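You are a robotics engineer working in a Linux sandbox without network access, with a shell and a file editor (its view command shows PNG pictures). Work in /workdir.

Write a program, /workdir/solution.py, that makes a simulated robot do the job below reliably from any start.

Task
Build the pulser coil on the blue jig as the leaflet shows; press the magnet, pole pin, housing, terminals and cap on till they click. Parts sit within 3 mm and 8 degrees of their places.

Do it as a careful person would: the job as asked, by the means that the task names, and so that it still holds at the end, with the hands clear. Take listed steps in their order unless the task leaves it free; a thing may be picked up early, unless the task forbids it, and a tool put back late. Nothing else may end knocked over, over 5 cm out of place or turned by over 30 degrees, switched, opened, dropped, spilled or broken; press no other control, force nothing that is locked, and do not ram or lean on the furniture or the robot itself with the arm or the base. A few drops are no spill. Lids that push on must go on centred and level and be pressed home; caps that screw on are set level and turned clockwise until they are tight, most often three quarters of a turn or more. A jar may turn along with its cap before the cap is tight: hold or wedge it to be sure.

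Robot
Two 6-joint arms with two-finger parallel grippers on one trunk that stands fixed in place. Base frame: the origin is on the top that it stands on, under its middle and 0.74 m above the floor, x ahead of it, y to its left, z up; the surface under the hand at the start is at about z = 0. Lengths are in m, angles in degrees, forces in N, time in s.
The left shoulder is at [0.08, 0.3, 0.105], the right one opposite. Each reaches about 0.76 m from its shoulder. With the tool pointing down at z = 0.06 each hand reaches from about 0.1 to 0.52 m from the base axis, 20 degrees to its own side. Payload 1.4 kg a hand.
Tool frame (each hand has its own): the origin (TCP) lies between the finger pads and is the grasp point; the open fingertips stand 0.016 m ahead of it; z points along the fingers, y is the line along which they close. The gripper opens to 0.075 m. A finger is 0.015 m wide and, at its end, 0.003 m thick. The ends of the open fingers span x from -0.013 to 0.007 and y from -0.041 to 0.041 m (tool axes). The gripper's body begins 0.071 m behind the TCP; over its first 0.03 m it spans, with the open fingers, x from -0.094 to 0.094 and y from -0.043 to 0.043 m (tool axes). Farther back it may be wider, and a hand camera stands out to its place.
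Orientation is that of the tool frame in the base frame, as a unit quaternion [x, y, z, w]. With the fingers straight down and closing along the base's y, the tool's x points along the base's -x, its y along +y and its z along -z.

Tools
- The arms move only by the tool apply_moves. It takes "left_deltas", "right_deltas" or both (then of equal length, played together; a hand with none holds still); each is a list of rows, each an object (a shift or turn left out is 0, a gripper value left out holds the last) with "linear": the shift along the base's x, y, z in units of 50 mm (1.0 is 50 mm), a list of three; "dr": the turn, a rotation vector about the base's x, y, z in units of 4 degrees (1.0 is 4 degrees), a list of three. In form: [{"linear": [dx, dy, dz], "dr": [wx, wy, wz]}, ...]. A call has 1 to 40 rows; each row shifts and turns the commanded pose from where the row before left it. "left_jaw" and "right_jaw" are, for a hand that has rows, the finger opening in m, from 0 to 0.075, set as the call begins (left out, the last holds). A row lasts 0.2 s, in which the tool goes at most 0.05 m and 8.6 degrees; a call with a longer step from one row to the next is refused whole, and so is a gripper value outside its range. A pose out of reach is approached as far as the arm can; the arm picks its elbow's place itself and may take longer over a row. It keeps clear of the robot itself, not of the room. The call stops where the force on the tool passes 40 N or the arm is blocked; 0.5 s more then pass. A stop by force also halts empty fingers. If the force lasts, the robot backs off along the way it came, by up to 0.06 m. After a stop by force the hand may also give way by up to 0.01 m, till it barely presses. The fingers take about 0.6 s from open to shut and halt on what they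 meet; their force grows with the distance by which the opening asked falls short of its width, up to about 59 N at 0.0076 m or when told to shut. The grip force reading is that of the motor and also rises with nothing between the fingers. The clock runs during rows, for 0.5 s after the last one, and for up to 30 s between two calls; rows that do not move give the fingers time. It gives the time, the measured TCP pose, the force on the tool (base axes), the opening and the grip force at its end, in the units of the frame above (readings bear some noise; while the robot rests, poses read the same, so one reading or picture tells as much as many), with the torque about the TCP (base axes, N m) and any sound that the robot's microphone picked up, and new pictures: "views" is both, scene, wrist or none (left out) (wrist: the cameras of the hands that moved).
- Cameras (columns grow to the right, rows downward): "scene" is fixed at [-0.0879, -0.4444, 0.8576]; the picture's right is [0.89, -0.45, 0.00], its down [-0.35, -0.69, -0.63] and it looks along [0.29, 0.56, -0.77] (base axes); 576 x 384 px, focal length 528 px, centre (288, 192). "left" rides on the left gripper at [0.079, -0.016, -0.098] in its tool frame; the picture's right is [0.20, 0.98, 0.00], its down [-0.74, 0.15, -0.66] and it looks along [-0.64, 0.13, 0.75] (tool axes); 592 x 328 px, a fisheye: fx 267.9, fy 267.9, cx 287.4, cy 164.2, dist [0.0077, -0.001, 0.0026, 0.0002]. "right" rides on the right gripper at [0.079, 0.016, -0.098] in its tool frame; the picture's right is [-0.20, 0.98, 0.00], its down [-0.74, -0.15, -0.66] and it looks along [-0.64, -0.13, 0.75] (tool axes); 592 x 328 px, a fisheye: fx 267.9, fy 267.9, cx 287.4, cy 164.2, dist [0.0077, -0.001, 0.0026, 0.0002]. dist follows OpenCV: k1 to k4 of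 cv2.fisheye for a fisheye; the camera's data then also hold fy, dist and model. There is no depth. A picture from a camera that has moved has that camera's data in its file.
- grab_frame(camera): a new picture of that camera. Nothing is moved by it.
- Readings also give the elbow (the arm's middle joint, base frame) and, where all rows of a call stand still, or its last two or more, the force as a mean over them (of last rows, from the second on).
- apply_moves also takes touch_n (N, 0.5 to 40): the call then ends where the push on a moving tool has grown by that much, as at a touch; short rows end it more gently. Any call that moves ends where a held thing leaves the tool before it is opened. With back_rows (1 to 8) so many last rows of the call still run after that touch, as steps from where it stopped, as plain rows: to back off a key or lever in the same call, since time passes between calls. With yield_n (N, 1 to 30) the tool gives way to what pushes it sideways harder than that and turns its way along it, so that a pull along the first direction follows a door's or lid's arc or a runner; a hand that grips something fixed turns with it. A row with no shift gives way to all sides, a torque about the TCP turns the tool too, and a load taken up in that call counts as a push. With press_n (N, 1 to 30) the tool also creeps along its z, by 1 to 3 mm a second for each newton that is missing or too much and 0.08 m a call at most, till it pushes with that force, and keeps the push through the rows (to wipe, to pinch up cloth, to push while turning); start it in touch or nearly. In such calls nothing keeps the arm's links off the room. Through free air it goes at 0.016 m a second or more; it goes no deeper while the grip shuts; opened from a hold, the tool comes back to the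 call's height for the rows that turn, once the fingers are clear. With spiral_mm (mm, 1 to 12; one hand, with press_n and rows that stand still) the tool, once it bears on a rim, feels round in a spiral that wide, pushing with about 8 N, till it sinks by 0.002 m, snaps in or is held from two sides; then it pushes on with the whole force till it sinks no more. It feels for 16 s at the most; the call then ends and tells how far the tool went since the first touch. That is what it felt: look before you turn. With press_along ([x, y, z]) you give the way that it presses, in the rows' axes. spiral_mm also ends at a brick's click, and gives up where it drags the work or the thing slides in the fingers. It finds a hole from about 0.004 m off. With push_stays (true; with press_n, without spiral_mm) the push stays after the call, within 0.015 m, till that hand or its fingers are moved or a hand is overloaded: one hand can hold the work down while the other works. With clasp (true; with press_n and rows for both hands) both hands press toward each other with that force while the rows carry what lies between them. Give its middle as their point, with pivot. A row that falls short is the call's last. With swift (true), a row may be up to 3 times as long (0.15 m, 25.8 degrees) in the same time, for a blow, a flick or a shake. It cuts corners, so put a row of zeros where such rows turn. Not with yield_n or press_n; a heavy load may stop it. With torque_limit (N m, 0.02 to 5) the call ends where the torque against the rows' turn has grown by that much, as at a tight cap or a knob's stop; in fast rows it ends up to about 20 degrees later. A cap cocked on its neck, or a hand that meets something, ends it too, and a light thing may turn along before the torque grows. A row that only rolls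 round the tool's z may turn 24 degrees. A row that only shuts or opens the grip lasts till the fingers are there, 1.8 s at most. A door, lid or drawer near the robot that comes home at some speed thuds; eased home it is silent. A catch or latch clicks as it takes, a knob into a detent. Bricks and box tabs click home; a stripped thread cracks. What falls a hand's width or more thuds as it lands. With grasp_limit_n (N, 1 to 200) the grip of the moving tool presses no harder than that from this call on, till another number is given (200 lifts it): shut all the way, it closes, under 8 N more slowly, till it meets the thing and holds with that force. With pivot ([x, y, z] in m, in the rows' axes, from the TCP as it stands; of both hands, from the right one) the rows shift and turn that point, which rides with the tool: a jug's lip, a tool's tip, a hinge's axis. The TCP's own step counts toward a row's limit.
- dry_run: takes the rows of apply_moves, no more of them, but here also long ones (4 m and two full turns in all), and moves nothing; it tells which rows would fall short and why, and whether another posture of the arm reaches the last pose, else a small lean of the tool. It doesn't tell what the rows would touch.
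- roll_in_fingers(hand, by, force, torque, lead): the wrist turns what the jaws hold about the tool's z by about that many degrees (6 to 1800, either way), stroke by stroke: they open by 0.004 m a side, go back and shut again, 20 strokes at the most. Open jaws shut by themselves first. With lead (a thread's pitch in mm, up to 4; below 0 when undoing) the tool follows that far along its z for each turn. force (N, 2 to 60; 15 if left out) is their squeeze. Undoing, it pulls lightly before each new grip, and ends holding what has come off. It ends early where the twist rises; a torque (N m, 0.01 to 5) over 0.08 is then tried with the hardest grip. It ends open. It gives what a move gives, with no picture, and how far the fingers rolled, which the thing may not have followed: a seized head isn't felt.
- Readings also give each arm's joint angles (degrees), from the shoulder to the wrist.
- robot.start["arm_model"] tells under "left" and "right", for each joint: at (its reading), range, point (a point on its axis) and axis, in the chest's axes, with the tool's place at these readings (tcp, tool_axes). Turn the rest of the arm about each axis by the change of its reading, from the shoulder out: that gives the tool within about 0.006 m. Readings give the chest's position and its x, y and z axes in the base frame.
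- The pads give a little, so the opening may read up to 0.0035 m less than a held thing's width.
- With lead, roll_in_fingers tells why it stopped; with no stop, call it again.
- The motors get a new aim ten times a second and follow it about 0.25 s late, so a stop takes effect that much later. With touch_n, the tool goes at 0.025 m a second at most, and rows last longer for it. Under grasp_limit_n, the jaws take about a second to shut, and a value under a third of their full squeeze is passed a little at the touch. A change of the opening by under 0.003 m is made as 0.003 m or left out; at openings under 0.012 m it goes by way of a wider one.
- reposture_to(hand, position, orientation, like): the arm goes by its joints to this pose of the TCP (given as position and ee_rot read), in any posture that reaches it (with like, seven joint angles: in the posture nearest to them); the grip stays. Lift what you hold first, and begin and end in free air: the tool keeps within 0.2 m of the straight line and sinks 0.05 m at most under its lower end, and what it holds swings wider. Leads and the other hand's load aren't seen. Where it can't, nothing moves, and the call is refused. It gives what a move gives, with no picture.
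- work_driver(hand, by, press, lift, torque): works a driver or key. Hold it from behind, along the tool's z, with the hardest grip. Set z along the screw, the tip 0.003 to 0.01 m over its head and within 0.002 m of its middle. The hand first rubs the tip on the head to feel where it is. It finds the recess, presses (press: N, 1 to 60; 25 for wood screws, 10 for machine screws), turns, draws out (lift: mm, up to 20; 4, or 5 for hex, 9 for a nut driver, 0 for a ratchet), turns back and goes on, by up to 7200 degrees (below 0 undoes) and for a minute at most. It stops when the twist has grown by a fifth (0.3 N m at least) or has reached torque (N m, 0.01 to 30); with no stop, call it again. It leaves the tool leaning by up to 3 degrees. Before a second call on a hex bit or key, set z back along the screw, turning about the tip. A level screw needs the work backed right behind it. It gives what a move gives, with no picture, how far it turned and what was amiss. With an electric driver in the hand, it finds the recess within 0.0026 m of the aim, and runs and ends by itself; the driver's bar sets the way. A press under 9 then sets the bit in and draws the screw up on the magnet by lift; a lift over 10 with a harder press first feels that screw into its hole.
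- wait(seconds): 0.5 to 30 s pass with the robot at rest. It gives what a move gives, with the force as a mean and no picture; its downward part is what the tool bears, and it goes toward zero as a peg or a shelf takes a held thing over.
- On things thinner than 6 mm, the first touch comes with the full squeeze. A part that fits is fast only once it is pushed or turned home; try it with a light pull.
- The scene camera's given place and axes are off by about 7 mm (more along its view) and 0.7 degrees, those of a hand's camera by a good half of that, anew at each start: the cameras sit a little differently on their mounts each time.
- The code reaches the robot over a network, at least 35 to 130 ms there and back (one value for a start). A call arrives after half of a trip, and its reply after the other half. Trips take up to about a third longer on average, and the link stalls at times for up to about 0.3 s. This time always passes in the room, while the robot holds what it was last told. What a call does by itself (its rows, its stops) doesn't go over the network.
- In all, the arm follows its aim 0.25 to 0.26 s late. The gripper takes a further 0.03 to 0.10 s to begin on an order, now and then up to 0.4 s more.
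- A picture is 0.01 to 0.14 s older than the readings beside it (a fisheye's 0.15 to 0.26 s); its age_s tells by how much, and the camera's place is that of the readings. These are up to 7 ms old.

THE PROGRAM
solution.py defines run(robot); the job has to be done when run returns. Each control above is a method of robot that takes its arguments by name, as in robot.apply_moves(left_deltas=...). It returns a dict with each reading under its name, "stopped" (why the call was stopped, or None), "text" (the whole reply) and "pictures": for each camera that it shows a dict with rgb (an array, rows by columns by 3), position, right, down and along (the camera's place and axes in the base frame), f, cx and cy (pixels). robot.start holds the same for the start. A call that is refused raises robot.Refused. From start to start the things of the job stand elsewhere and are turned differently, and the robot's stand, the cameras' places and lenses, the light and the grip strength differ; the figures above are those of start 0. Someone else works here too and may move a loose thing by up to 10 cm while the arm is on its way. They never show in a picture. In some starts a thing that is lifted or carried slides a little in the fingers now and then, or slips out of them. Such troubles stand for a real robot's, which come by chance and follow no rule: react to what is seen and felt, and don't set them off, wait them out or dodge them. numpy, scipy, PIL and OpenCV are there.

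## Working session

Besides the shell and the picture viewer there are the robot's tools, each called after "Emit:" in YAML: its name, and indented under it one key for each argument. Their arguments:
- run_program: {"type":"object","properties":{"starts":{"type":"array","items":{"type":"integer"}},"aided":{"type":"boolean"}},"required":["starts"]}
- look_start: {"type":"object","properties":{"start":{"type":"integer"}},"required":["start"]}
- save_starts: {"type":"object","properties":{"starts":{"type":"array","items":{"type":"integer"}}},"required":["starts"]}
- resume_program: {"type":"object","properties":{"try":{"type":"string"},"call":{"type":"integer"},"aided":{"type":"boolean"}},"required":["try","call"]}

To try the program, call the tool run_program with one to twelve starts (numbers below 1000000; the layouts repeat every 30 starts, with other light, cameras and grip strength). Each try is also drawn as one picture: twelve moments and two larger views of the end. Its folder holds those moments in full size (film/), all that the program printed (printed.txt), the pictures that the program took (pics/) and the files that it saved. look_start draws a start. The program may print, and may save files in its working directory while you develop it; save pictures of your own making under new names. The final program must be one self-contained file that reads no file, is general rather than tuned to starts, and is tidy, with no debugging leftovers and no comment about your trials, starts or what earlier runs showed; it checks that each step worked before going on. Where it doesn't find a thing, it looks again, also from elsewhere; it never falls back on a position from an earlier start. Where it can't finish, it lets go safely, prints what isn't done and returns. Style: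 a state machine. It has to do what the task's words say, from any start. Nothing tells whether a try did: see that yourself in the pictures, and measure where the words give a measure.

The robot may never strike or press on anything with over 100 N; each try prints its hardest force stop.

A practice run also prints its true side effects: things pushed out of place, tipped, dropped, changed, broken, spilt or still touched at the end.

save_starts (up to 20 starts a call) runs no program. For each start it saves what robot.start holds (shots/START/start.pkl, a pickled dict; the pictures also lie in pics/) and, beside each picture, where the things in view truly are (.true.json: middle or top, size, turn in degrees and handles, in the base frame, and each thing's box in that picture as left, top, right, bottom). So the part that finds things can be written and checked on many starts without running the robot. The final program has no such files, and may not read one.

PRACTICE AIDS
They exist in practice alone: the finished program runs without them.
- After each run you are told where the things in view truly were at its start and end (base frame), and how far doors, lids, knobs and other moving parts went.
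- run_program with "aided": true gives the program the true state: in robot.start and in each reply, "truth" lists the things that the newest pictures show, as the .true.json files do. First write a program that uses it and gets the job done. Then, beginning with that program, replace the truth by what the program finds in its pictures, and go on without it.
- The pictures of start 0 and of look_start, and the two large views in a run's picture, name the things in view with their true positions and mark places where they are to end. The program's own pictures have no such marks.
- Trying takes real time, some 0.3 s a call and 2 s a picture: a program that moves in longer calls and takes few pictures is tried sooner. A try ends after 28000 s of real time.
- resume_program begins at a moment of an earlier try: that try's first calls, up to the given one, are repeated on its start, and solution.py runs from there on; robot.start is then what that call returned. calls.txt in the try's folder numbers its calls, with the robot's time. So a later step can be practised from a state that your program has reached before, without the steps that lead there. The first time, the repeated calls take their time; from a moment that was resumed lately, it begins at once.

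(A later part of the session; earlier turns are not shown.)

```bash
cd /workdir && cat src/a_geometry.py src/b_vision.py
```

```text
"""Build the pulser coil on the blue jig.

The leaflet's order is: bracket, magnet, pole pin, bobbin, housing, two terminals, cap.
Every thing is known by its shape. The edges of these shapes are fitted to the pictures, and
one Kalman filter turns the fits into the true places of the hands, the jig and the parts.
A state machine (class Job, at the end) takes each part from the bench to its seat.
"""
from contextlib import suppress
from copy import copy
from dataclasses import dataclass, replace
from enum import Enum, auto
from functools import cached_property, lru_cache
from itertools import islice, product

import cv2
import numpy as np
from scipy.linalg import block_diag
from scipy.spatial import ConvexHull
from scipy.spatial.transform import Rotation

MM = 0.001
DEG = np.pi / 180
AHEAD, ACROSS, UP = np.eye(3)


# ------------------------------------------------------------------------------- geometry

def unit(v):
    return v / np.maximum(norm(v), 1e-12)[..., None]


def norm(v):
    return np.sqrt(np.einsum("...i,...i", v, v))


def turn(vector):
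    return cv2.Rodrigues(np.array(vector, float))[0]


def turn_vector(matrix):
    return Rotation.from_matrix(matrix).as_rotvec()


def turn_between(a, b):
    """The least turn that takes direction a to direction b, as a rotation vector."""
    axis = np.cross(a, b)
    return unit(axis) * np.arctan2(norm(axis), np.dot(a, b))


def bearing(v):
    return np.arctan2(v[1], v[0])


def towards(angle):
    return np.array([np.cos(angle), np.sin(angle), 0])


def wrapped(angle):
    return (angle + np.pi) % (2 * np.pi) - np.pi


def tilt_of(a):
    return np.arccos(np.clip(a[2, 2], -1, 1))


def pose(position=(0, 0, 0), rotation=np.eye(3)):
    out = np.eye(4)
    out[:3, :3], out[:3, 3] = rotation, position
    return out


def inverse(a):
    return pose(-a[:3, :3].T @ a[:3, 3], a[:3, :3].T)


def apply(a, points):
    return np.asarray(points) @ a[:3, :3].T + a[:3, 3]


def gap(a, b):
    """The shift and the turn (six numbers) that take pose a to pose b."""
    return np.concatenate([b[:3, 3] - a[:3, 3], turn_vector(b[:3, :3] @ a[:3, :3].T)])


def shifted(a, step):
    """Pose a after a shift (three numbers) or a shift and a turn about its origin (six)."""
    rotation = a[:3, :3] if len(step) == 3 else turn(step[3:]) @ a[:3, :3]
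    return pose(a[:3, 3] + step[:3], rotation)


def turned_over(a):
    return a @ np.diag([1, -1, -1, 1])


def hand_pose(position, heading, lean=0.0):
    """Fingers down, the camera facing along heading, the fingertips leaning that way by lean."""
    return pose(position, turn(UP * heading) @ turn(ACROSS * (np.pi - lean)))


def spread(shift_mm, turn_deg):
    """Standard deviations of a pose; each argument is one number or three."""
    return np.r_[np.broadcast_to(shift_mm, 3) * MM, np.broadcast_to(turn_deg, 3) * DEG]


class Chain:
    """The kinematics of one arm."""

    MOVING = [0, 1, 3, 4, 5, 6]

    def __init__(self, model, chest):
        at, limits, points, axes = (np.array(model[key], float)[self.MOVING]
                                    for key in ("at", "range", "point", "axis"))
        self.rest, self.limits = at * DEG, limits * DEG
        self.points, self.axes = points + chest, unit(axes)
        self.foot = self.points[0] * [1, 1, 0]
        self.tool = pose(np.add(model["tcp"], chest),
                         turn(turn_vector(np.transpose(model["tool_axes"]))))

    def links(self, joints):
        frames = [np.eye(4)]
        for point, axis, angle in zip(self.points, self.axes, joints - self.rest):
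            rotation = turn(axis * angle)
            frames.append(frames[-1] @ pose(point - rotation @ point, rotation))
        return np.array(frames[1:])

    def forward(self, joints):
        return self.links(joints)[-1] @ self.tool

    def motion(self, joints):
        """The tool's pose and, a row for each joint, how that joint shifts and turns it."""
        frames = self.links(joints)
        tool = frames[-1] @ self.tool
        axes = np.einsum("nij,nj->ni", frames[:, :3, :3], self.axes)
        points = np.einsum("nij,nj->ni", frames[:, :3, :3], self.points) + frames[:, :3, 3]
        return tool, np.hstack([np.cross(axes, tool[:3, 3] - points), axes])

    def solve(self, goal, seed=None):
        """Joint angles for a tool pose, regardless of the joints' ranges; None if out of reach."""
        if seed is None:
            out = bearing(goal[:3, 3] - self.foot)
            roll = wrapped(bearing(goal[:3, 1]) - out - np.pi / 2)
            seed = [out * np.sign(self.axes[0, 2]), *self.rest[1:5], roll * np.sign(self.axes[5, 2])]
        joints = np.array(seed, float)
        for _ in range(16):
            tool, rates = self.motion(joints)
            error = gap(tool, goal)
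            if np.abs(error).max() < 1e-6:
                return joints
            step = np.linalg.solve(rates @ rates.T + 1e-6 * np.eye(6), rates @ error)
            joints += step * min(1, 0.5 / np.abs(step).max())
        return None

    def room(self, joints):
        """How far the joints are from their nearest end; below zero if beyond it."""
        if joints is None:
            return -1.0
        return min((joints - self.limits[:, 0]).min(), (self.limits[:, 1] - joints).min(),
                   (joints[2] - 25 * DEG) / 3)


# --------------------------------------------------------------------- pictures and shapes

RUN = 5  # edge samples that are judged together
SLOPE_UNIT = 100  # slopes of pictures are kept as whole numbers

# Hues, as log(red / green) and log(blue / green) less those of the bench, and how much they vary.
HUES = {"bench": (0, 0, 0.14), "wood": (0.35, -0.14, 0.13), "blue": (-0.21, 0.55, 0.28),
        "red": (1.35, 0.03, 0.5), "green": (-0.64, -0.43, 0.38), "grey": (0.2, 0.12, 0.15)}


class View:
    """One picture, with its lens and the camera's pose."""

    def __init__(self, picture):
        self.rgb = np.asarray(picture["rgb"])
        self.focal = np.array([picture["f"], picture.get("fy", picture["f"])])
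        self.centre = np.array([picture["cx"], picture["cy"]]) - 0.5
        self.fisheye = np.r_[picture["dist"][::-1], 1] if picture.get("model") == "fisheye" else None
        axes = np.transpose([picture["right"], picture["down"], picture["along"]])
        self.pose = pose(picture["position"], turn(turn_vector(axes)))
        self.blockers = []

    def moved_to(self, camera):
        view = copy(self)
        view.pose = camera
        return view

    def in_blue(self):
        """The same view with only the blueness of each pixel, which shading hardly changes."""
        logs, view = np.log(np.float32(self.rgb) + 8), copy(self)
        view.rgb = np.clip(logs[..., 2] - logs[..., :2].mean(-1), 0, 0.5) * 200
        view.slopes, view.soft_slopes = image_slopes(view.rgb, 0.8), image_slopes(view.rgb, 1.8)
        return view

    @cached_property
    def evened(self):
        """The same view with its shadows lifted, so that faint edges show in them."""
        lifted, view = 150 * np.log(np.float32(self.rgb) + 25), copy(self)
        view.slopes, view.soft_slopes = image_slopes(lifted, 0.6), image_slopes(lifted, 1.2)
        return view

    @cached_property
    def paints(self):
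        """For each paint, how much each pixel looks like it. Steel is told from a glare
        by edges that run in all directions."""
        red, green, blue = cv2.split(np.log(cv2.GaussianBlur(np.float32(self.rgb), (0, 0), 0.8) + 6))
        hue, light = np.dstack([red - green, blue - green]), (red + green + blue) / 3
        near = hue[:len(hue) // 2:4, ::4].reshape(-1, 2)
        usual = (-0.17, -0.16)
        hue -= np.median([usual, *near[norm(near - usual) < 0.16]], axis=0)
        paints = {name: 1 / (1 + (norm(hue - np.float32((a, b))) / far) ** 6) for name, (a, b, far) in HUES.items()}
        bench = paints["bench"][::4, ::4] ** 2 + 1e-4
        around = cv2.GaussianBlur(light[::4, ::4] * bench, (0, 0), 10) / cv2.GaussianBlur(bench, (0, 0), 10)
        lighter = light - cv2.resize(around, light.shape[::-1])
        paints["white"] = paints["grey"] * np.clip(lighter / 0.35, 0, 1)
        paints["black"] = paints["grey"] ** 0.5 * np.clip(0.7 * paints["grey"] - lighter / 0.35, 0, 1)
        dx, dy = np.float32(self.evened.slopes) / SLOPE_UNIT
        xx, xy, yy = (cv2.GaussianBlur((a * b).sum(-1), (0, 0), 3) for a, b in ((dx, dx), (dx, dy), (dy, dy)))
        least = np.maximum(0.47 * (xx + yy) - np.hypot((xx - yy) / 2, xy), 0)
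        paints["steel"] = paints["grey"] * least / (least + 40)
        return {name: np.uint8(255 * image) for name, image in paints.items()}

    @cached_property
    def slopes(self):
        return image_slopes(self.rgb, 0.6)

    @cached_property
    def soft_slopes(self):
        return image_slopes(self.rgb, 1.2)

    def pixels(self, local):
        """Pixels of points in the camera's frame."""
        if self.fisheye is None:
            return local[..., :2] / local[..., 2:] * self.focal + self.centre
        off = np.maximum(norm(local[..., :2])[..., None], 1e-9)
        angle = np.arctan2(off, local[..., 2:])
        radius = angle * np.polyval(self.fisheye, angle ** 2)
        return local[..., :2] / off * radius * self.focal + self.centre

    def project(self, points):
        return self.pixels(apply(inverse(self.pose), points))

    def shows(self, pixels):
        inside = ((pixels > 3) & (pixels < np.array(self.rgb.shape[1::-1]) - 4)).all(-1)
        return inside & (self.fisheye is None or norm(pixels - self.centre) < 1.04 * self.focal[0])

    def sees(self, points):
        """The pixels of points in the room, and how well each is seen: 0 if not at all."""
        local = apply(inverse(self.pose), points)
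        pixels = self.pixels(local)
        seen = self.shows(pixels)
        for shape, where, _ in self.blockers:
            back = inverse(where)
            seen[seen] = ~shape.hides(back[:3, 3], apply(back, local[seen]), 4 * MM)
        return pixels.astype(np.float32), seen * (0.25 / np.maximum(norm(local), 0.18)) ** 3

    def rays(self, pixels):
        flat = (np.asarray(pixels, float) - self.centre) / self.focal
        off = np.maximum(norm(flat)[..., None], 1e-9)
        angle = np.arctan(off)
        if self.fisheye is not None:
            for _ in range(4):
                angle = off / np.polyval(self.fisheye, angle ** 2)
        return np.concatenate([flat / off * np.sin(angle), np.cos(angle)], -1) @ self.pose[:3, :3].T

    def on_level(self, pixels, height):
        """Where the rays of these pixels meet a level plane."""
        rays = self.rays(pixels)
        return self.pose[:3, 3] + rays * (height - self.pose[2, 3]) / np.minimum(rays[..., 2:], -0.01)


def image_slopes(image, blur):
    smooth = cv2.GaussianBlur(np.float32(image), (0, 0), blur) * SLOPE_UNIT / 2
    return [np.int16(cv2.Sobel(smooth, -1, dx, 1 - dx, ksize=1)) for dx in (1, 0)]


class Shape:
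    """A rigid thing: convex solids and the edges that a camera can see of it. Sizes are in mm,
    heights count from its foot, and its origin lies at half its height."""

    def __init__(self, height=0.0, pitch=2.5):
        self.height, self.pitch = height * MM, pitch
        self.solids, self.corners = [], np.zeros((0, 3))
        self.points = self.steps = self.outward = np.zeros((0, RUN, 3))
        self.radius = np.zeros((0, RUN, 1))
        self.creased = np.zeros(0, bool)

    def _metres(self, corners):
        return np.asarray(corners, float) * MM - UP * self.height / 2

    def _wire(self, corners, radius, outward, creased=True):
        def runs(a):
            return ((a[1:] + a[:-1]) / 2).reshape(-1, RUN, a.shape[1])
        corners = self._metres(corners)
        count = len(corners) // RUN
        self.points = np.r_[self.points, runs(corners)]
        self.steps = np.r_[self.steps, np.diff(corners, axis=0).reshape(-1, RUN, 3)]
        self.outward = np.r_[self.outward, unit(runs(np.broadcast_to(outward, corners.shape)))]
        self.radius = np.r_[self.radius, runs(np.linspace(*np.broadcast_to(radius, 2), len(corners))[:, None] * MM)]
        self.creased = np.r_[self.creased, np.full(count, creased)]
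        return self

    def line(self, a, b, radius=0.0, outward=(0, 0, 0), creased=True):
        count = max(1, round(norm(np.subtract(b, a)) / self.pitch))
        return self._wire(np.linspace(a, b, count * RUN + 1), radius, outward, creased)

    def circle(self, width, z, x=0.0, bevel=0.0, facing=1):
        angle = np.linspace(0, 2 * np.pi, max(6, round(np.pi * width / self.pitch)) * RUN + 1)
        out = np.c_[np.cos(angle), np.sin(angle), 0 * angle]
        return self._wire(out * (width / 2 - bevel) + [x, 0, z - facing * bevel], bevel, out + facing * UP)

    def solid(self, corners):
        self.corners = np.r_[self.corners, self._metres(corners)]
        planes = ConvexHull(self._metres(corners)).equations
        planes = planes[np.unique(planes.round(6), axis=0, return_index=True)[1]]
        self.solids.append(planes + [0, 0, 0, 0.03 * MM])
        return self

    def block(self, length, width, low, high, x=0.0, bevel=0.0, creased=True):
        signs = np.array(list(product((-1, 1), repeat=3)))
        middle, half = np.array([x, 0, (low + high) / 2]), np.array([length, width, high - low]) / 2
        for p, q in product(signs, signs):
            if (q - p).sum() == 2 and (q >= p).all():
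                self.line(middle + p * (half - bevel), middle + q * (half - bevel), bevel, p + q, creased)
        return self.solid(middle + signs * (half - 0.3 * bevel))

    def drum(self, width, low, high, bevel=0.0):
        """A cylinder or, with two widths, a cone."""
        widths = np.broadcast_to(width, 2)
        self.circle(widths[0], low, 0, bevel, -1).circle(widths[1], high, 0, bevel)
        for side in (-1, 1):
            self.line((0, 0, low + bevel), (0, 0, high - bevel), side * widths / 2)
        return self.solid([towards(a) * (w / 2 - 0.3 * bevel) + UP * z for a in np.arange(16) * np.pi / 8
                           for w, z in zip(widths, (low + 0.3 * bevel, high - 0.3 * bevel))])

    def contour(self, eye):
        """The edges as seen from eye, and which of them can show at all. A rounded edge shows
        where the line of sight grazes it, or else as a crease."""
        side = unit(np.cross(self.steps, self.points - eye))
        lean = (side * self.outward).sum(-1, keepdims=True)
        crease = (np.abs(lean) < 0.707) & self.outward.any(-1, keepdims=True)
        way = np.where(crease, self.outward, np.where(lean < 0, -side, side))
        return self.points + way * self.radius, self.creased[:, None] | ~crease[..., 0]

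    def distance(self, points, margin=0.0, upward=1.0):
        """About how far these points lie outside of it; a gap above it counts upward times."""
        flat = np.reshape(points, (-1, 3)).T
        gaps = [((planes[:, :3] @ flat + planes[:, 3:] - margin) * np.where(planes[:, 2:3] > 0.99, upward, 1)).max(0)
                for planes in self.solids]
        return np.min(gaps, axis=0).reshape(np.shape(points)[:-1])

    def lowest(self, place):
        return apply(place, self.corners)[:, 2].min()

    def hides(self, eye, points, margin=0.0):
        rays = np.ascontiguousarray((points - eye).reshape(-1, 3).T, np.float32)
        hidden = np.zeros(rays.shape[1], bool)
        for planes in self.solids:
            outside = planes[:, :3] @ eye + planes[:, 3] - margin + 1e-12
            nearness = np.float32(-planes[:, :3] / outside[:, None]) @ rays  # over 1 where a ray crosses a plane
            hidden |= nearness[outside > 0].min(0, initial=np.inf) > nearness[outside < 0].max(0, initial=1)
        return hidden.reshape(points.shape[:-1])


class Outline:
    """The visible edges of a shape at a place in a camera's frame."""

    def __init__(self, view, shape, place, blockers):
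        eye = inverse(place)[:3, 3]
        points, seen = shape.contour(eye)
        seen &= ~shape.hides(eye, points)
        whole = seen.all(1).sum()
        local = apply(place, points)
        for other, where, margin in blockers:
            back = inverse(where)
            seen[seen] = ~other.hides(back[:3, 3], apply(back, local[seen]), margin)
        at = view.pixels(local)
        keep = (seen & view.shows(at)).all(1)
        self.view, self.points, self.at = view, points[keep], at[keep]
        self.share = keep.sum() / whole
        along = view.pixels(apply(place, self.points + shape.steps[keep] / 100)) - self.at
        self.length = norm(along).sum(1) * 100
        self.normal = unit(along[..., ::-1] * [1, -1]).astype(np.float32)

    def contrast(self, slopes, offsets, method):
        """The colour step across each run of edge samples, at each offset."""
        spots = np.float32(self.at[:, :, None]) + np.float32(offsets)
        flat = spots.reshape(-1, spots.shape[2], 2)
        total = sum(self.normal[:, None, :, k] @ np.float32(cv2.remap(image, flat, None, method)).reshape(len(spots), RUN, -1)
                    for k, image in enumerate(slopes))
        return norm(total.reshape(len(spots), spots.shape[2], -1)) / (RUN * SLOPE_UNIT)

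    def nearest_edges(self, reach):
        """For each run: how many pixels away the picture has an edge, and how strong it is."""
        far = np.ceil(reach * 2.5 + 0.5)
        steps = np.arange(-far, far + 0.1, 0.5)
        power = self.contrast(self.view.slopes, self.normal[:, :, None] * steps[:, None], cv2.INTER_CUBIC)
        a, b, c = power[:, :-2], power[:, 1:-1], power[:, 2:]
        merit = ((b >= a) & (b > c)) * np.sqrt(b) * np.exp(-0.5 * (steps[1:-1] / reach) ** 2)
        best = np.arange(len(merit)), merit.argmax(1)
        a, b, c, found = a[best], b[best], c[best], merit[best] > 0
        offset = steps[1:-1][best[1]] + 0.25 * (a - c) / np.minimum(a - 2 * b + c, -1e-6)
        return offset * found, b * found

    def rates(self, place, ways):
        """By how many pixels each run moves across itself for each way of moving the shape."""
        moved = np.array([apply(shifted(place, way * 1e-4), self.points) for way in ways])
        return ((self.view.pixels(moved) - self.at) * self.normal).sum(-1).mean(-1).T * 1e4

    def sweep(self, shifts):
        """How well the outline lies on edges when it is slid over the picture."""
        power = self.contrast(self.view.soft_slopes, shifts, cv2.INTER_LINEAR)
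        return self.length @ (power / (power + 6)) / self.length.sum()


@dataclass
class Match:
    """A shape fitted to a picture."""

    place: np.ndarray
    certainty: np.ndarray  # information matrix, in units of the expected spread
    score: float  # share of the visible outline that lies on edges
    share: float  # share of the outline that is visible
    surprise: float  # squared distance from the expected place, in standard deviations

    @property
    def merit(self):
        return self.score - 0.002 * self.surprise


def refine(view, shape, expected, ways, start, blockers, reaches=(2, 1.4, 1, 0.8, 0.8)):
    """Pull a shape's outline onto the nearest edges. The rows of ways span its expected spread."""
    place = start
    for reach in reaches:
        outline = Outline(view, shape, place, blockers)
        if len(outline.at) < 5:
            return None
        offset, power = outline.nearest_edges(reach)
        rates = outline.rates(place, ways)
        off = np.linalg.solve(ways.T, gap(expected, place))
        crisp = power ** 2 / (power ** 2 + 25)
        step = np.zeros(6)
        for scale in (1.0, 0.8, 0.7):
            agree = crisp / (1 + ((offset - rates @ step) / (scale * reach)) ** 2) ** 1.5
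            weight = agree * np.minimum(outline.length / 6, 1.5) / 0.35 ** 2
            certainty = rates.T @ (rates * weight[:, None])
            step = np.linalg.solve(certainty + np.eye(6), rates.T @ (weight * offset) - off)
        place = shifted(place, step @ ways)
    score = outline.length @ agree / outline.length.sum()
    return Match(place, certainty, score, outline.share, ((off + step) ** 2).sum())


def match(view, shape, expected, ways, blockers):
    """Find a shape near where it is expected: slide some likely outlines over the picture and
    refine the best of them. None if it isn't in view."""
    outline = Outline(view, shape, expected, blockers)
    if len(outline.at) < 5:
        return None
    middle = outline.points.mean((0, 1))
    spot = view.pixels(apply(expected, middle))
    slide = np.array([view.pixels(apply(shifted(expected, way * 1e-4), middle)) - spot for way in ways]) * 1e4
    undo = np.linalg.pinv(slide)
    reach = np.clip(3 * norm(slide.T).max(), 3, 50)
    steps = np.linspace(-reach, reach, 2 * int(min(reach, 8 + reach / 3)) + 1)
    shifts = np.array(list(product(steps, steps)))
    shifts = shifts[norm(shifts) <= reach]

    # The other ways change the outline's form; those that matter are tried in steps.
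    reform = np.eye(6) - slide @ undo
    _, sizes, mixes = np.linalg.svd(outline.rates(expected, reform @ ways), full_matrices=False)
    counts = np.minimum(sizes[:3] / np.sqrt(len(outline.at)), (3, 1, 1)).astype(int)
    starts = []
    for amounts in product(*(np.arange(-n, n + 1) * 2 / (n + 0.5) for n in counts)):
        mix = np.array(amounts) @ mixes[:3] @ reform
        outline = Outline(view, shape, shifted(expected, mix @ ways), blockers)
        if len(outline.at) >= 5:
            offs = mix + shifts @ undo
            scores = outline.sweep(shifts) - 0.002 * (offs ** 2).sum(1)
            starts.append((scores.max(), shifted(expected, offs[scores.argmax()] @ ways)))
    starts = [start for _, start in sorted(starts, key=lambda s: -s[0])[:3]]
    reaches = (3, 2.4) * (len(starts) > 1) + (1.8, 1.4, 1, 0.8, 0.8)
    found = [refine(view, shape, expected, ways, start, blockers, reaches) for start in starts]
    found.append(refine(view, shape, expected, ways, expected, blockers))
    return max(filter(None, found), key=lambda m: m.merit, default=None)
```

```bash
cd /workdir && cat src/c_things.py src/d_belief.py src/e_arm.py
```

```text
# ------------------------------------------------------------------------------ the things

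JIG_TOP = 16 * MM
BOARD_TOP = 9 * MM
STRAP_TOP = 3 * MM
BOLT_TOP = 7 * MM
FINGERTIP = np.array([[6.3, 0, 15.8], [-6.9, 0, 15.2]]) * MM  # its two corners, in tool axes


def post(length, width, top, x=0.0, y=0.0):
    """The corners of a block that is rooted in the bench, so that nothing can lie under it."""
    return list(product((x - length / 2, x + length / 2), (y - width / 2, y + width / 2), (-40, top)))


def jig_shape():
    """The blue block and its two pins."""
    shape = Shape(pitch=4).block(104.4, 64.4, -16, 0, bevel=1.5, creased=False)
    return shape.solid(post(4, 4, 9, -34)).solid(post(4, 4, 9, 34))


def strap_shape():
    """The strap under the jig and its two bolts."""
    return Shape().solid(post(150, 26, 0)).solid(post(9, 9, 4, -63.5)).solid(post(9, 9, 4, 63.5))


def board_shape(length, sockets=()):
    shape = Shape(pitch=6).block(length, 130, -9, 0)
    for y in sockets:
        shape.solid([towards(a) * 6.5 + (50, y, z) for a in np.arange(8) * np.pi / 4 for z in (0, 9)])
    return shape


def bracket_shape():
    shape = Shape(12).block(82, 17.5, 0, 2).block(45.1, 29.1, 2, 7, bevel=0.6)
    shape.drum(20.5, 7, 12).circle(15, 12)
    for end in (-1, 1):
        shape.circle(6.2, 2, end * 34.1).block(7, 23.4, 6.4, 12, end * 16.2, bevel=0.6)
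    return shape


def pin_shape():
    return Shape(25).drum(14, 0, 3).drum(6.9, 3, 23).drum((6.9, 5.1), 23, 25)


def bobbin_shape():
    return Shape(13).drum(22, 0, 0.8).drum(19.2, 0.8, 12.2).drum(22, 12.2, 13).circle(7.5, 13)


def terminal_shape():
    return Shape(25).drum(11, 7, 18, bevel=0.5).drum((1.9, 3.6), 0, 3).drum(3.6, 3, 8).drum(3.2, 17, 25, bevel=0.4)


def housing_shape():
    shape = Shape(30.4).block(45, 29, 0, 30.4).circle(8.1, 30.4)
    for end in (-1, 1):
        shape.circle(4.1, 30.4, end * 15.5)
        shape.line((-21, end * 13, 0), (21, end * 13, 0)).line((end * 21, -13, 0), (end * 21, 13, 0))
    return shape


@lru_cache(maxsize=32)
def finger_shape(opening):
    """Both fingers in tool axes, at an opening in mm."""
    shape = Shape(pitch=4)
    for side in (-1, 1):
        def corners(*points):
            return [(x, side * (opening / 2 - 0.1 + out), z) for x, out, z in points]
        edge = corners((-41, 1.65, -25), (-6.9, 0, 14.2), (6.3, 0, 15), (6.3, 2.9, 15),
                       (6.5, 7.6, -12.1), (6.5, 17.6, -36))
        for a, b in zip(edge, edge[1:]):
            shape.line(a, b)
        shape.solid(edge[:5] + corners((6.5, 0, -25), (-30, 7, -12)))
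        shape.solid(corners((6.5, 0, -12.1), (6.5, 7.6, -12.1), (-29, 1.7, -12.1), (-29, 7, -12.1),
                            (6.5, 2, -62), (6.5, 28, -62), (-72, 3.5, -62), (-72, 20, -62)))
    return shape.solid(list(product((-94, 7), (-66, 66), (-100, -58))))


@dataclass(eq=False)
class Kind:
    """A kind of part. Lengths are given in mm and kept in m."""

    name: str
    shape: Shape
    paint: str
    chance: float  # how well its outline may fit other things
    size: tuple  # length and width where the fingers hold it
    bare: float  # how much of it stays below the fingertips
    seat: float  # height of its foot above the jig, once it is home
    travel: float  # how far it slides from the rim of its seat until it is home
    tipped: tuple = (90,)  # the other ways it can lie, as turns about its x in degrees
    clicks: bool = True

    def __post_init__(self):
        self.size = np.broadcast_to(self.size, 2) * MM
        self.bare, self.seat, self.travel = self.bare * MM, self.seat * MM, self.travel * MM
        self.height, self.round = self.shape.height, self.size[0] == self.size[1]
        self.radius = norm(self.shape.corners).max()
        self.guided = self.travel > 4.5 * MM  # whether its seat keeps it in place before it is pressed home

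    @cached_property
    def rests(self):
        """All the ways it can lie on a level surface."""
        rests = []
        for tilt in (0, *self.tipped):
            span = 2 * np.pi if tilt % 180 else np.pi * (not self.round)
            headings = np.linspace(0, span, int(span * self.radius / (5 * MM)) + 1, endpoint=False)
            rests += [turn(UP * heading) @ turn(AHEAD * tilt * DEG) for heading in headings]
        return rests


JIG, STRAP = jig_shape(), strap_shape()
RIG = Shape(pitch=50).block(105, 400, 0, 115)
BOARDS = board_shape(200), board_shape(160, sockets=(-30, 30))
BRACKET = Kind("bracket", bracket_shape(), "white", chance=0.4,
               size=(45, 29), bare=2.3, seat=0, travel=9, tipped=(180,), clicks=False)
MAGNET = Kind("magnet", Shape(10).drum(14, 0, 10, bevel=0.6), "black", chance=0.6,
              size=14, bare=5.8, seat=7, travel=5)
PIN = Kind("pole pin", pin_shape(), "steel", chance=0.5,
           size=7, bare=9, seat=17, travel=0, tipped=(100,))
BOBBIN = Kind("bobbin", bobbin_shape(), "white", chance=0.45,
              size=22, bare=1.5, seat=20, travel=22, clicks=False)
HOUSING = Kind("housing", housing_shape(), "black", chance=0.46,
               size=(45, 29), bare=15, seat=7, travel=26, tipped=(90, 180))
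TERMINAL = Kind("terminal", terminal_shape(), "green", chance=0.35,
                size=11, bare=9.5, seat=30.4, travel=7)
CAP = Kind("cap", Shape(12).drum(14, 0, 12, bevel=0.5).circle(7.4, 0), "red", chance=0.35,
           size=14, bare=4, seat=38, travel=4, tipped=(90, 180))

# The leaflet's steps: a kind of part, and where it goes along the jig.
STEPS = [(BRACKET, 0), (MAGNET, 0), (PIN, 0), (BOBBIN, 0), (HOUSING, 0),
         (TERMINAL, 15.5 * MM), (TERMINAL, -15.5 * MM), (CAP, 0)]
REVERSIBLE = [MAGNET, TERMINAL]  # their two ends look alike
PLAINEST_FIRST = [CAP, TERMINAL, BRACKET, HOUSING, BOBBIN, MAGNET, PIN]


# ------------------------------------------------------------------- where things truly are

class Belief:
    """A Kalman filter over named groups of six small unknowns."""

    def __init__(self):
        self.slots, self.scales = {}, {}
        self.mean, self.cov = np.zeros(0), np.zeros((0, 0))

    def __getitem__(self, key):
        return self.mean[self.slots[key]]

    def state(self):
        return self.mean.copy(), self.cov.copy()

    def restore(self, state):
        self.mean, self.cov = (each.copy() for each in state)

    def reset(self, key, scale):
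        if key not in self.slots:
            self.slots[key] = np.arange(6) + len(self.mean)
            self.mean, self.cov = np.r_[self.mean, np.zeros(6)], block_diag(self.cov, np.zeros((6, 6)))
        self.scales[key] = scale
        self.fade(key, 0.0)

    def fade(self, key, keep):
        """Forget part of what is known of a group."""
        slot, keep = self.slots[key], np.broadcast_to(keep, 6)
        self.mean[slot] *= keep
        self.cov[slot] *= keep[:, None]
        self.cov[:, slot] *= keep
        self.loosen(key, self.scales[key] * np.sqrt(1 - keep ** 2))

    def loosen(self, key, scale):
        self.cov[self.slots[key], self.slots[key]] += scale ** 2

    def rates(self, where, keys):
        """How the pose where() changes with the unknowns of these groups."""
        now, rates = where(), np.zeros((6, len(self.mean)))
        for index in np.concatenate([self.slots[key] for key in set(keys)]):
            self.mean[index] += 1e-6
            rates[:, index] = gap(now, where()) * 1e6
            self.mean[index] -= 1e-6
        return rates

    def correct(self, rates, before, after, change):
        """Take in that a quantity with these rates went from covariance before to after."""
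        gain = np.linalg.solve(before, rates @ self.cov).T
        self.mean += gain @ change
        self.cov -= gain @ (before - after) @ gain.T
        self.cov = (self.cov + self.cov.T) / 2

    def measure(self, rates, error, scale):
        before = rates @ self.cov @ rates.T + np.diag(np.square(scale))
        self.correct(rates, before, 0 * before, error)


class Thing:
    """Something whose pose is known more or less, in the room or on a carrier."""

    def __init__(self, belief, place, scale, shape=None, carrier=None, kind=None):
        self.belief, self.shape, self.kind = belief, shape, kind
        self.put(place, scale, carrier)

    def put(self, place, scale, carrier=None):
        self.place, self.carrier = place, carrier
        self.belief.reset(self, scale)

    @property
    def keys(self):
        return [self] + (self.carrier.keys if self.carrier else [])

    def local(self):
        return shifted(self.place, self.belief[self])

    def pose(self):
        return self.carrier.pose() @ self.local() if self.carrier else self.local()

    @property
    def position(self):
        return self.pose()[:3, 3]

    def distance(self, points, *options):
        return self.shape.distance(apply(inverse(self.pose()), points), *options)

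    def find(self, camera, view, others, least):
        """Look for it in a camera's picture and, if that share of its outline shows, learn from it."""
        def where():
            return inverse(camera.pose()) @ self.pose()

        expected = where()
        rates = self.belief.rates(where, camera.keys + self.keys)
        ray, size = expected[:3, 3], np.ptp(self.shape.points, axis=(0, 1)).max()
        blur = norm(ray) / view.focal[0] * 0.15
        depth = (2.5 if size > 0.04 else 14) * blur / size  # a small thing's size and tilt in a picture are deceptive
        noise = block_diag(np.eye(3) * blur ** 2 + np.outer(ray, ray) * depth ** 2, np.eye(3) * (1.6 * depth) ** 2)
        before = rates @ self.belief.cov @ rates.T + noise
        ways = np.linalg.cholesky(before).T
        back, line = inverse(camera.pose()), np.linspace(camera.position, self.position, 20)
        blockers = [(other.shape, back @ other.pose(), 0.6 * MM if other.carrier and other.carrier is camera.carrier else -0.3 * MM)
                    for other in others if other is not self and other.distance(line).min() < 0.7 * size]
        found = match(view, self.shape, expected, ways, blockers + view.blockers)
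        if not found or found.score < least or found.surprise > 60:
            return None
        after = ways.T @ np.linalg.solve(found.certainty + np.eye(6), ways)
        self.belief.correct(rates, before, after, gap(expected, found.place))
        return found


# -------------------------------------------------------------------------------- the arms

class Setback(Exception):
    """A step didn't work out."""


class Link:
    """The robot, its latest reply, and how many parts it has heard click home and not pop out."""

    def __init__(self, robot):
        self.robot, self.reply, self.clicks = robot, robot.start, 0

    def call(self, control, **arguments):
        try:
            reply = getattr(self.robot, control)(**arguments)
        except self.robot.Refused as refusal:
            raise Setback(f"the robot refused: {refusal}") from refusal
        heard = " ".join(line for line in reply["text"].splitlines() if line.startswith("heard"))
        self.clicks += heard.count("snap") - heard.count("pop")
        if control in ("apply_moves", "reposture_to"):
            self.reply = reply
        return reply


class Arm:
    """One arm. Its methods take and give true poses; only aim and reading are the motors' own."""

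    PLAY = np.array([0.15, 0.04, 0.04, 0.2, 0.15, 0.15]) * DEG
    HANDY = 0.23  # a distance from the shoulder where the hand is in nobody's way
    STIFFNESS = np.array([80, 80, 80, 10, 10, 10])  # N m for each radian

    def __init__(self, name, link, belief):
        self.name, self.link, self.belief = name, link, belief
        self.chain = Chain(link.reply["arm_model"][name], np.array(link.reply["chest position"]))
        self.side = np.sign(self.chain.foot[1])
        self.keys = self.offsets, self.play, self.bend = [(name, k) for k in ("offsets", "play", "bend")]
        belief.reset(self.offsets, np.array([1.2, 1.0, 1.2, 2.5, 1.2, 3.0]) * DEG)
        belief.reset(self.play, self.PLAY)
        belief.reset(self.bend, spread(1.5, 0.4))
        self.aim, self.give, self.stopped = self.reading, 0.0, False
        self.joints = self.chain.solve(self.reading)
        mount = inverse(self.reading) @ View(link.reply["pictures"][name]).pose
        self.camera = Thing(belief, mount, spread(3.2, 0.25), carrier=self)
        self.fingers = Thing(belief, np.eye(4), spread(0.01, 0.01), self.finger_shape(), self)
        self.held = None

    def value(self, what):
        return np.array(self.link.reply[f"{self.name}_{what}"])

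    @property
    def reading(self):
        return pose(self.value("position"), Rotation.from_quat(self.value("ee_rot")).as_matrix())

    @property
    def opening(self):
        return float(self.value("gripper_width"))

    @property
    def force(self):
        return self.value("ft_force")

    def finger_shape(self):
        return finger_shape(round(self.opening / MM, 1))

    def points(self):
        return hand_points(round(self.opening / MM), round(self.opening / MM))

    def pose(self):
        joints = self.joints + self.belief[self.offsets] + self.belief[self.play]
        return shifted(shifted(self.chain.forward(joints), self.belief[self.bend]), UP * self.give)

    def motor_joints(self, goal):
        joints = self.chain.solve(shifted(goal, -self.belief[self.bend]))
        return None if joints is None else joints - self.belief[self.offsets] - self.belief[self.play]

    def room(self, goal):
        return self.chain.room(self.motor_joints(goal))

    def within_reach(self, goal):
        """The goal, leaning away from the shoulder as little as the joints need."""
        axis = np.cross(unit((goal[:3, 3] - self.chain.foot) * [1, 1, 0]), UP)
        for lean in np.arange(0, 60, 2) * DEG:
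            leaning = shifted(goal, np.r_[0, 0, 0, axis * lean])
            if self.room(leaning) > 2.5 * DEG:
                return leaning
        raise Setback(f"the {self.name} hand can't reach {goal[:3, 3].round(3)}")

    def aim_for(self, goal):
        joints = self.motor_joints(goal)
        if self.chain.room(joints) < 0:
            raise Setback(f"the {self.name} hand can't reach {goal[:3, 3].round(3)}")
        return self.chain.forward(joints)

    def rows(self, aims, pace):
        """The steps that lead through these aims, at most pace a row."""
        steps, last = [], self.aim
        for aim in aims:
            step = gap(last, aim)
            count = int(max(norm(step[:3]) / pace, norm(step[3:]) / (8 * DEG))) + 1
            steps += [step / count] * count
            last = aim
        return steps

    def deltas(self, steps):
        return {f"{self.name}_deltas": [{"linear": (s[:3] / 0.05).tolist(), "dr": (s[3:] / (4 * DEG)).tolist()}
                                        for s in steps]}

    def send(self, aims, pace=0.03, rest=0, jaw=None, **options):
        """Lead the motors through these aims."""
        steps = self.rows(aims, pace) + [np.zeros(6)] * rest
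        if jaw is not None:
            options[f"{self.name}_jaw"] = float(np.clip(jaw, 0, 0.075))
        for first in range(0, len(steps), 40):
            reply = self.drive("apply_moves", **self.deltas(steps[first:first + 40]), **options)
            if reply["stopped"] or "out of reach" in reply["text"] or "now the measured" in reply["text"]:
                self.aim, self.give, self.stopped = self.reading, 0.0, True
                raise Setback(f"the {self.name} arm was stopped")
        self.aim = [self.aim, *aims][-1]
        self.give = np.interp(self.lag / MM, (3, 8, 45), (0, 0.7, 2.6)) * MM  # of the links, unseen by the motors

    def drive(self, control, **arguments):
        """The farther the joints go, the less still holds of their play and the links' bend."""
        before, reply = self.reading, self.link.call(control, **arguments)
        joints = self.chain.solve(self.reading, self.value("joint angles")[Chain.MOVING] * DEG)
        moved = gap(before, self.reading)
        way = norm(moved[:3]) + 0.15 * norm(moved[3:])
        self.belief.fade(self.play, np.exp(-0.005 - way / 0.06 - np.abs(joints - self.joints) / (1.5 * DEG)))
        self.belief.fade(self.bend, np.exp(-way / 0.5))
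        self.joints = joints
        self.fingers.shape = self.finger_shape()
        return reply

    def move(self, goals, **options):
        self.send([self.aim_for(goal) for goal in goals], **options)

    def nudge(self, step, **options):
        self.send([shifted(self.aim, step)], **options)

    def settle(self, goal, within, tries=6):
        """Creep up to a nearby goal against the joints' friction, but not against a hindrance."""
        for _ in range(tries):
            error = gap(self.pose(), goal)
            if norm(error[:3]) < within and norm(error[3:]) < 0.8 * DEG or self.lag > 9 * MM and error[2] < 0:
                return
            self.nudge(error * np.repeat([0.8, 0.5], 3), pace=0.004, rest=1)

    @property
    def lag(self):
        """How far the motors aim below the tool; it tells how hard the hand bears down."""
        return self.reading[2, 3] - self.aim[2, 3]

    def lower(self, most):
        """Go down, by this much at most, till the hand bears lightly on something."""
        lowest = self.reading[2, 3] - most
        while self.reading[2, 3] > lowest:
            before = self.reading[2, 3]
            self.nudge(-UP * (7.5 * MM - min(self.lag, 5.5 * MM)), pace=0.002)
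            if before - self.reading[2, 3] < 0.8 * MM and (self.force[2] > 2.2 or self.lag > 10 * MM):
                return True
        return False

    def push(self, joints, point, force):
        """Aim the soft joints beyond these angles, so that the hand presses straight down at point."""
        load = -UP * force
        torques = self.chain.motion(joints)[1] @ np.r_[load, np.cross(point - self.pose()[:3, 3], load)]
        self.send([self.chain.forward(joints + torques / self.STIFFNESS)], pace=0.004, rest=1)

    def set_jaw(self, opening):
        self.send([], rest=3, jaw=opening)

    def lift(self, height):
        """Go straight up. After a stop only a move by the joints tells the motors' aim again."""
        goal = self.within_reach(shifted(self.pose(), UP * height))
        if self.stopped:
            with suppress(Setback):
                aim = self.aim_for(goal)
                self.drive("reposture_to", hand=self.name, like=self.value("joint angles").tolist(),
                           position=aim[:3, 3].tolist(), orientation=Rotation.from_matrix(aim[:3, :3]).as_quat().tolist())
                self.stopped = bool(self.link.reply["stopped"])
                self.aim = self.reading if self.stopped else aim
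        self.move([goal], pace=0.006)

    def route(self, goal, height, tucked=False):
        """Poses that lead straight up, round the shoulder at this height, and down to the goal.
        Tucked, the arm swings at a handy length."""
        def polar(a):
            out = (a[:3, 3] - self.chain.foot)[:2]
            twist = turn_vector(hand_pose(0 * UP, bearing(out))[:3, :3].T @ a[:3, :3])
            return np.r_[bearing(out), norm(out), a[2, 3], twist]

        def cartesian(p):
            position = self.chain.foot + [p[1] * np.cos(p[0]), p[1] * np.sin(p[0]), p[2]]
            return hand_pose(position, p[0]) @ pose(rotation=turn(p[3:]))

        corners = np.array([polar(a) for a in (self.pose(), self.pose(), goal, goal)])
        corners[1:3, 2] = np.maximum(corners[1:3, 2], height)
        if tucked:
            corners = corners[[0, 1, 1, 2, 2, 3]]
            corners[2:4, 1] = self.HANDY
        poses = []
        for a, b in zip(corners, corners[1:]):
            count = int(np.ceil(norm((b - a) * [0.3, 1, 1, 0.2, 0.2, 0.2]) / 0.026))
            poses += [cartesian(p) for p in np.linspace(a, b, count + 1)[1:]]
        return [self.within_reach(a) for a in poses[:-1]] + [goal]

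    def may_follow(self, route):
        """Whether the robot's own check lets the arm go this way, with some room at its end."""
        around = [shifted(route[-1], towards(angle * DEG) * 7 * MM) for angle in (0, 90, 180, 270)]
        aims = [self.aim] + [self.aim_for(a) for a in route[::-len(route) // 36][::-1] + around if self.room(a) > 0]
        reply = self.link.call("dry_run", **self.deltas([gap(a, b) for a, b in zip(aims, aims[1:])]))
        return "would meet" not in reply["text"]
```

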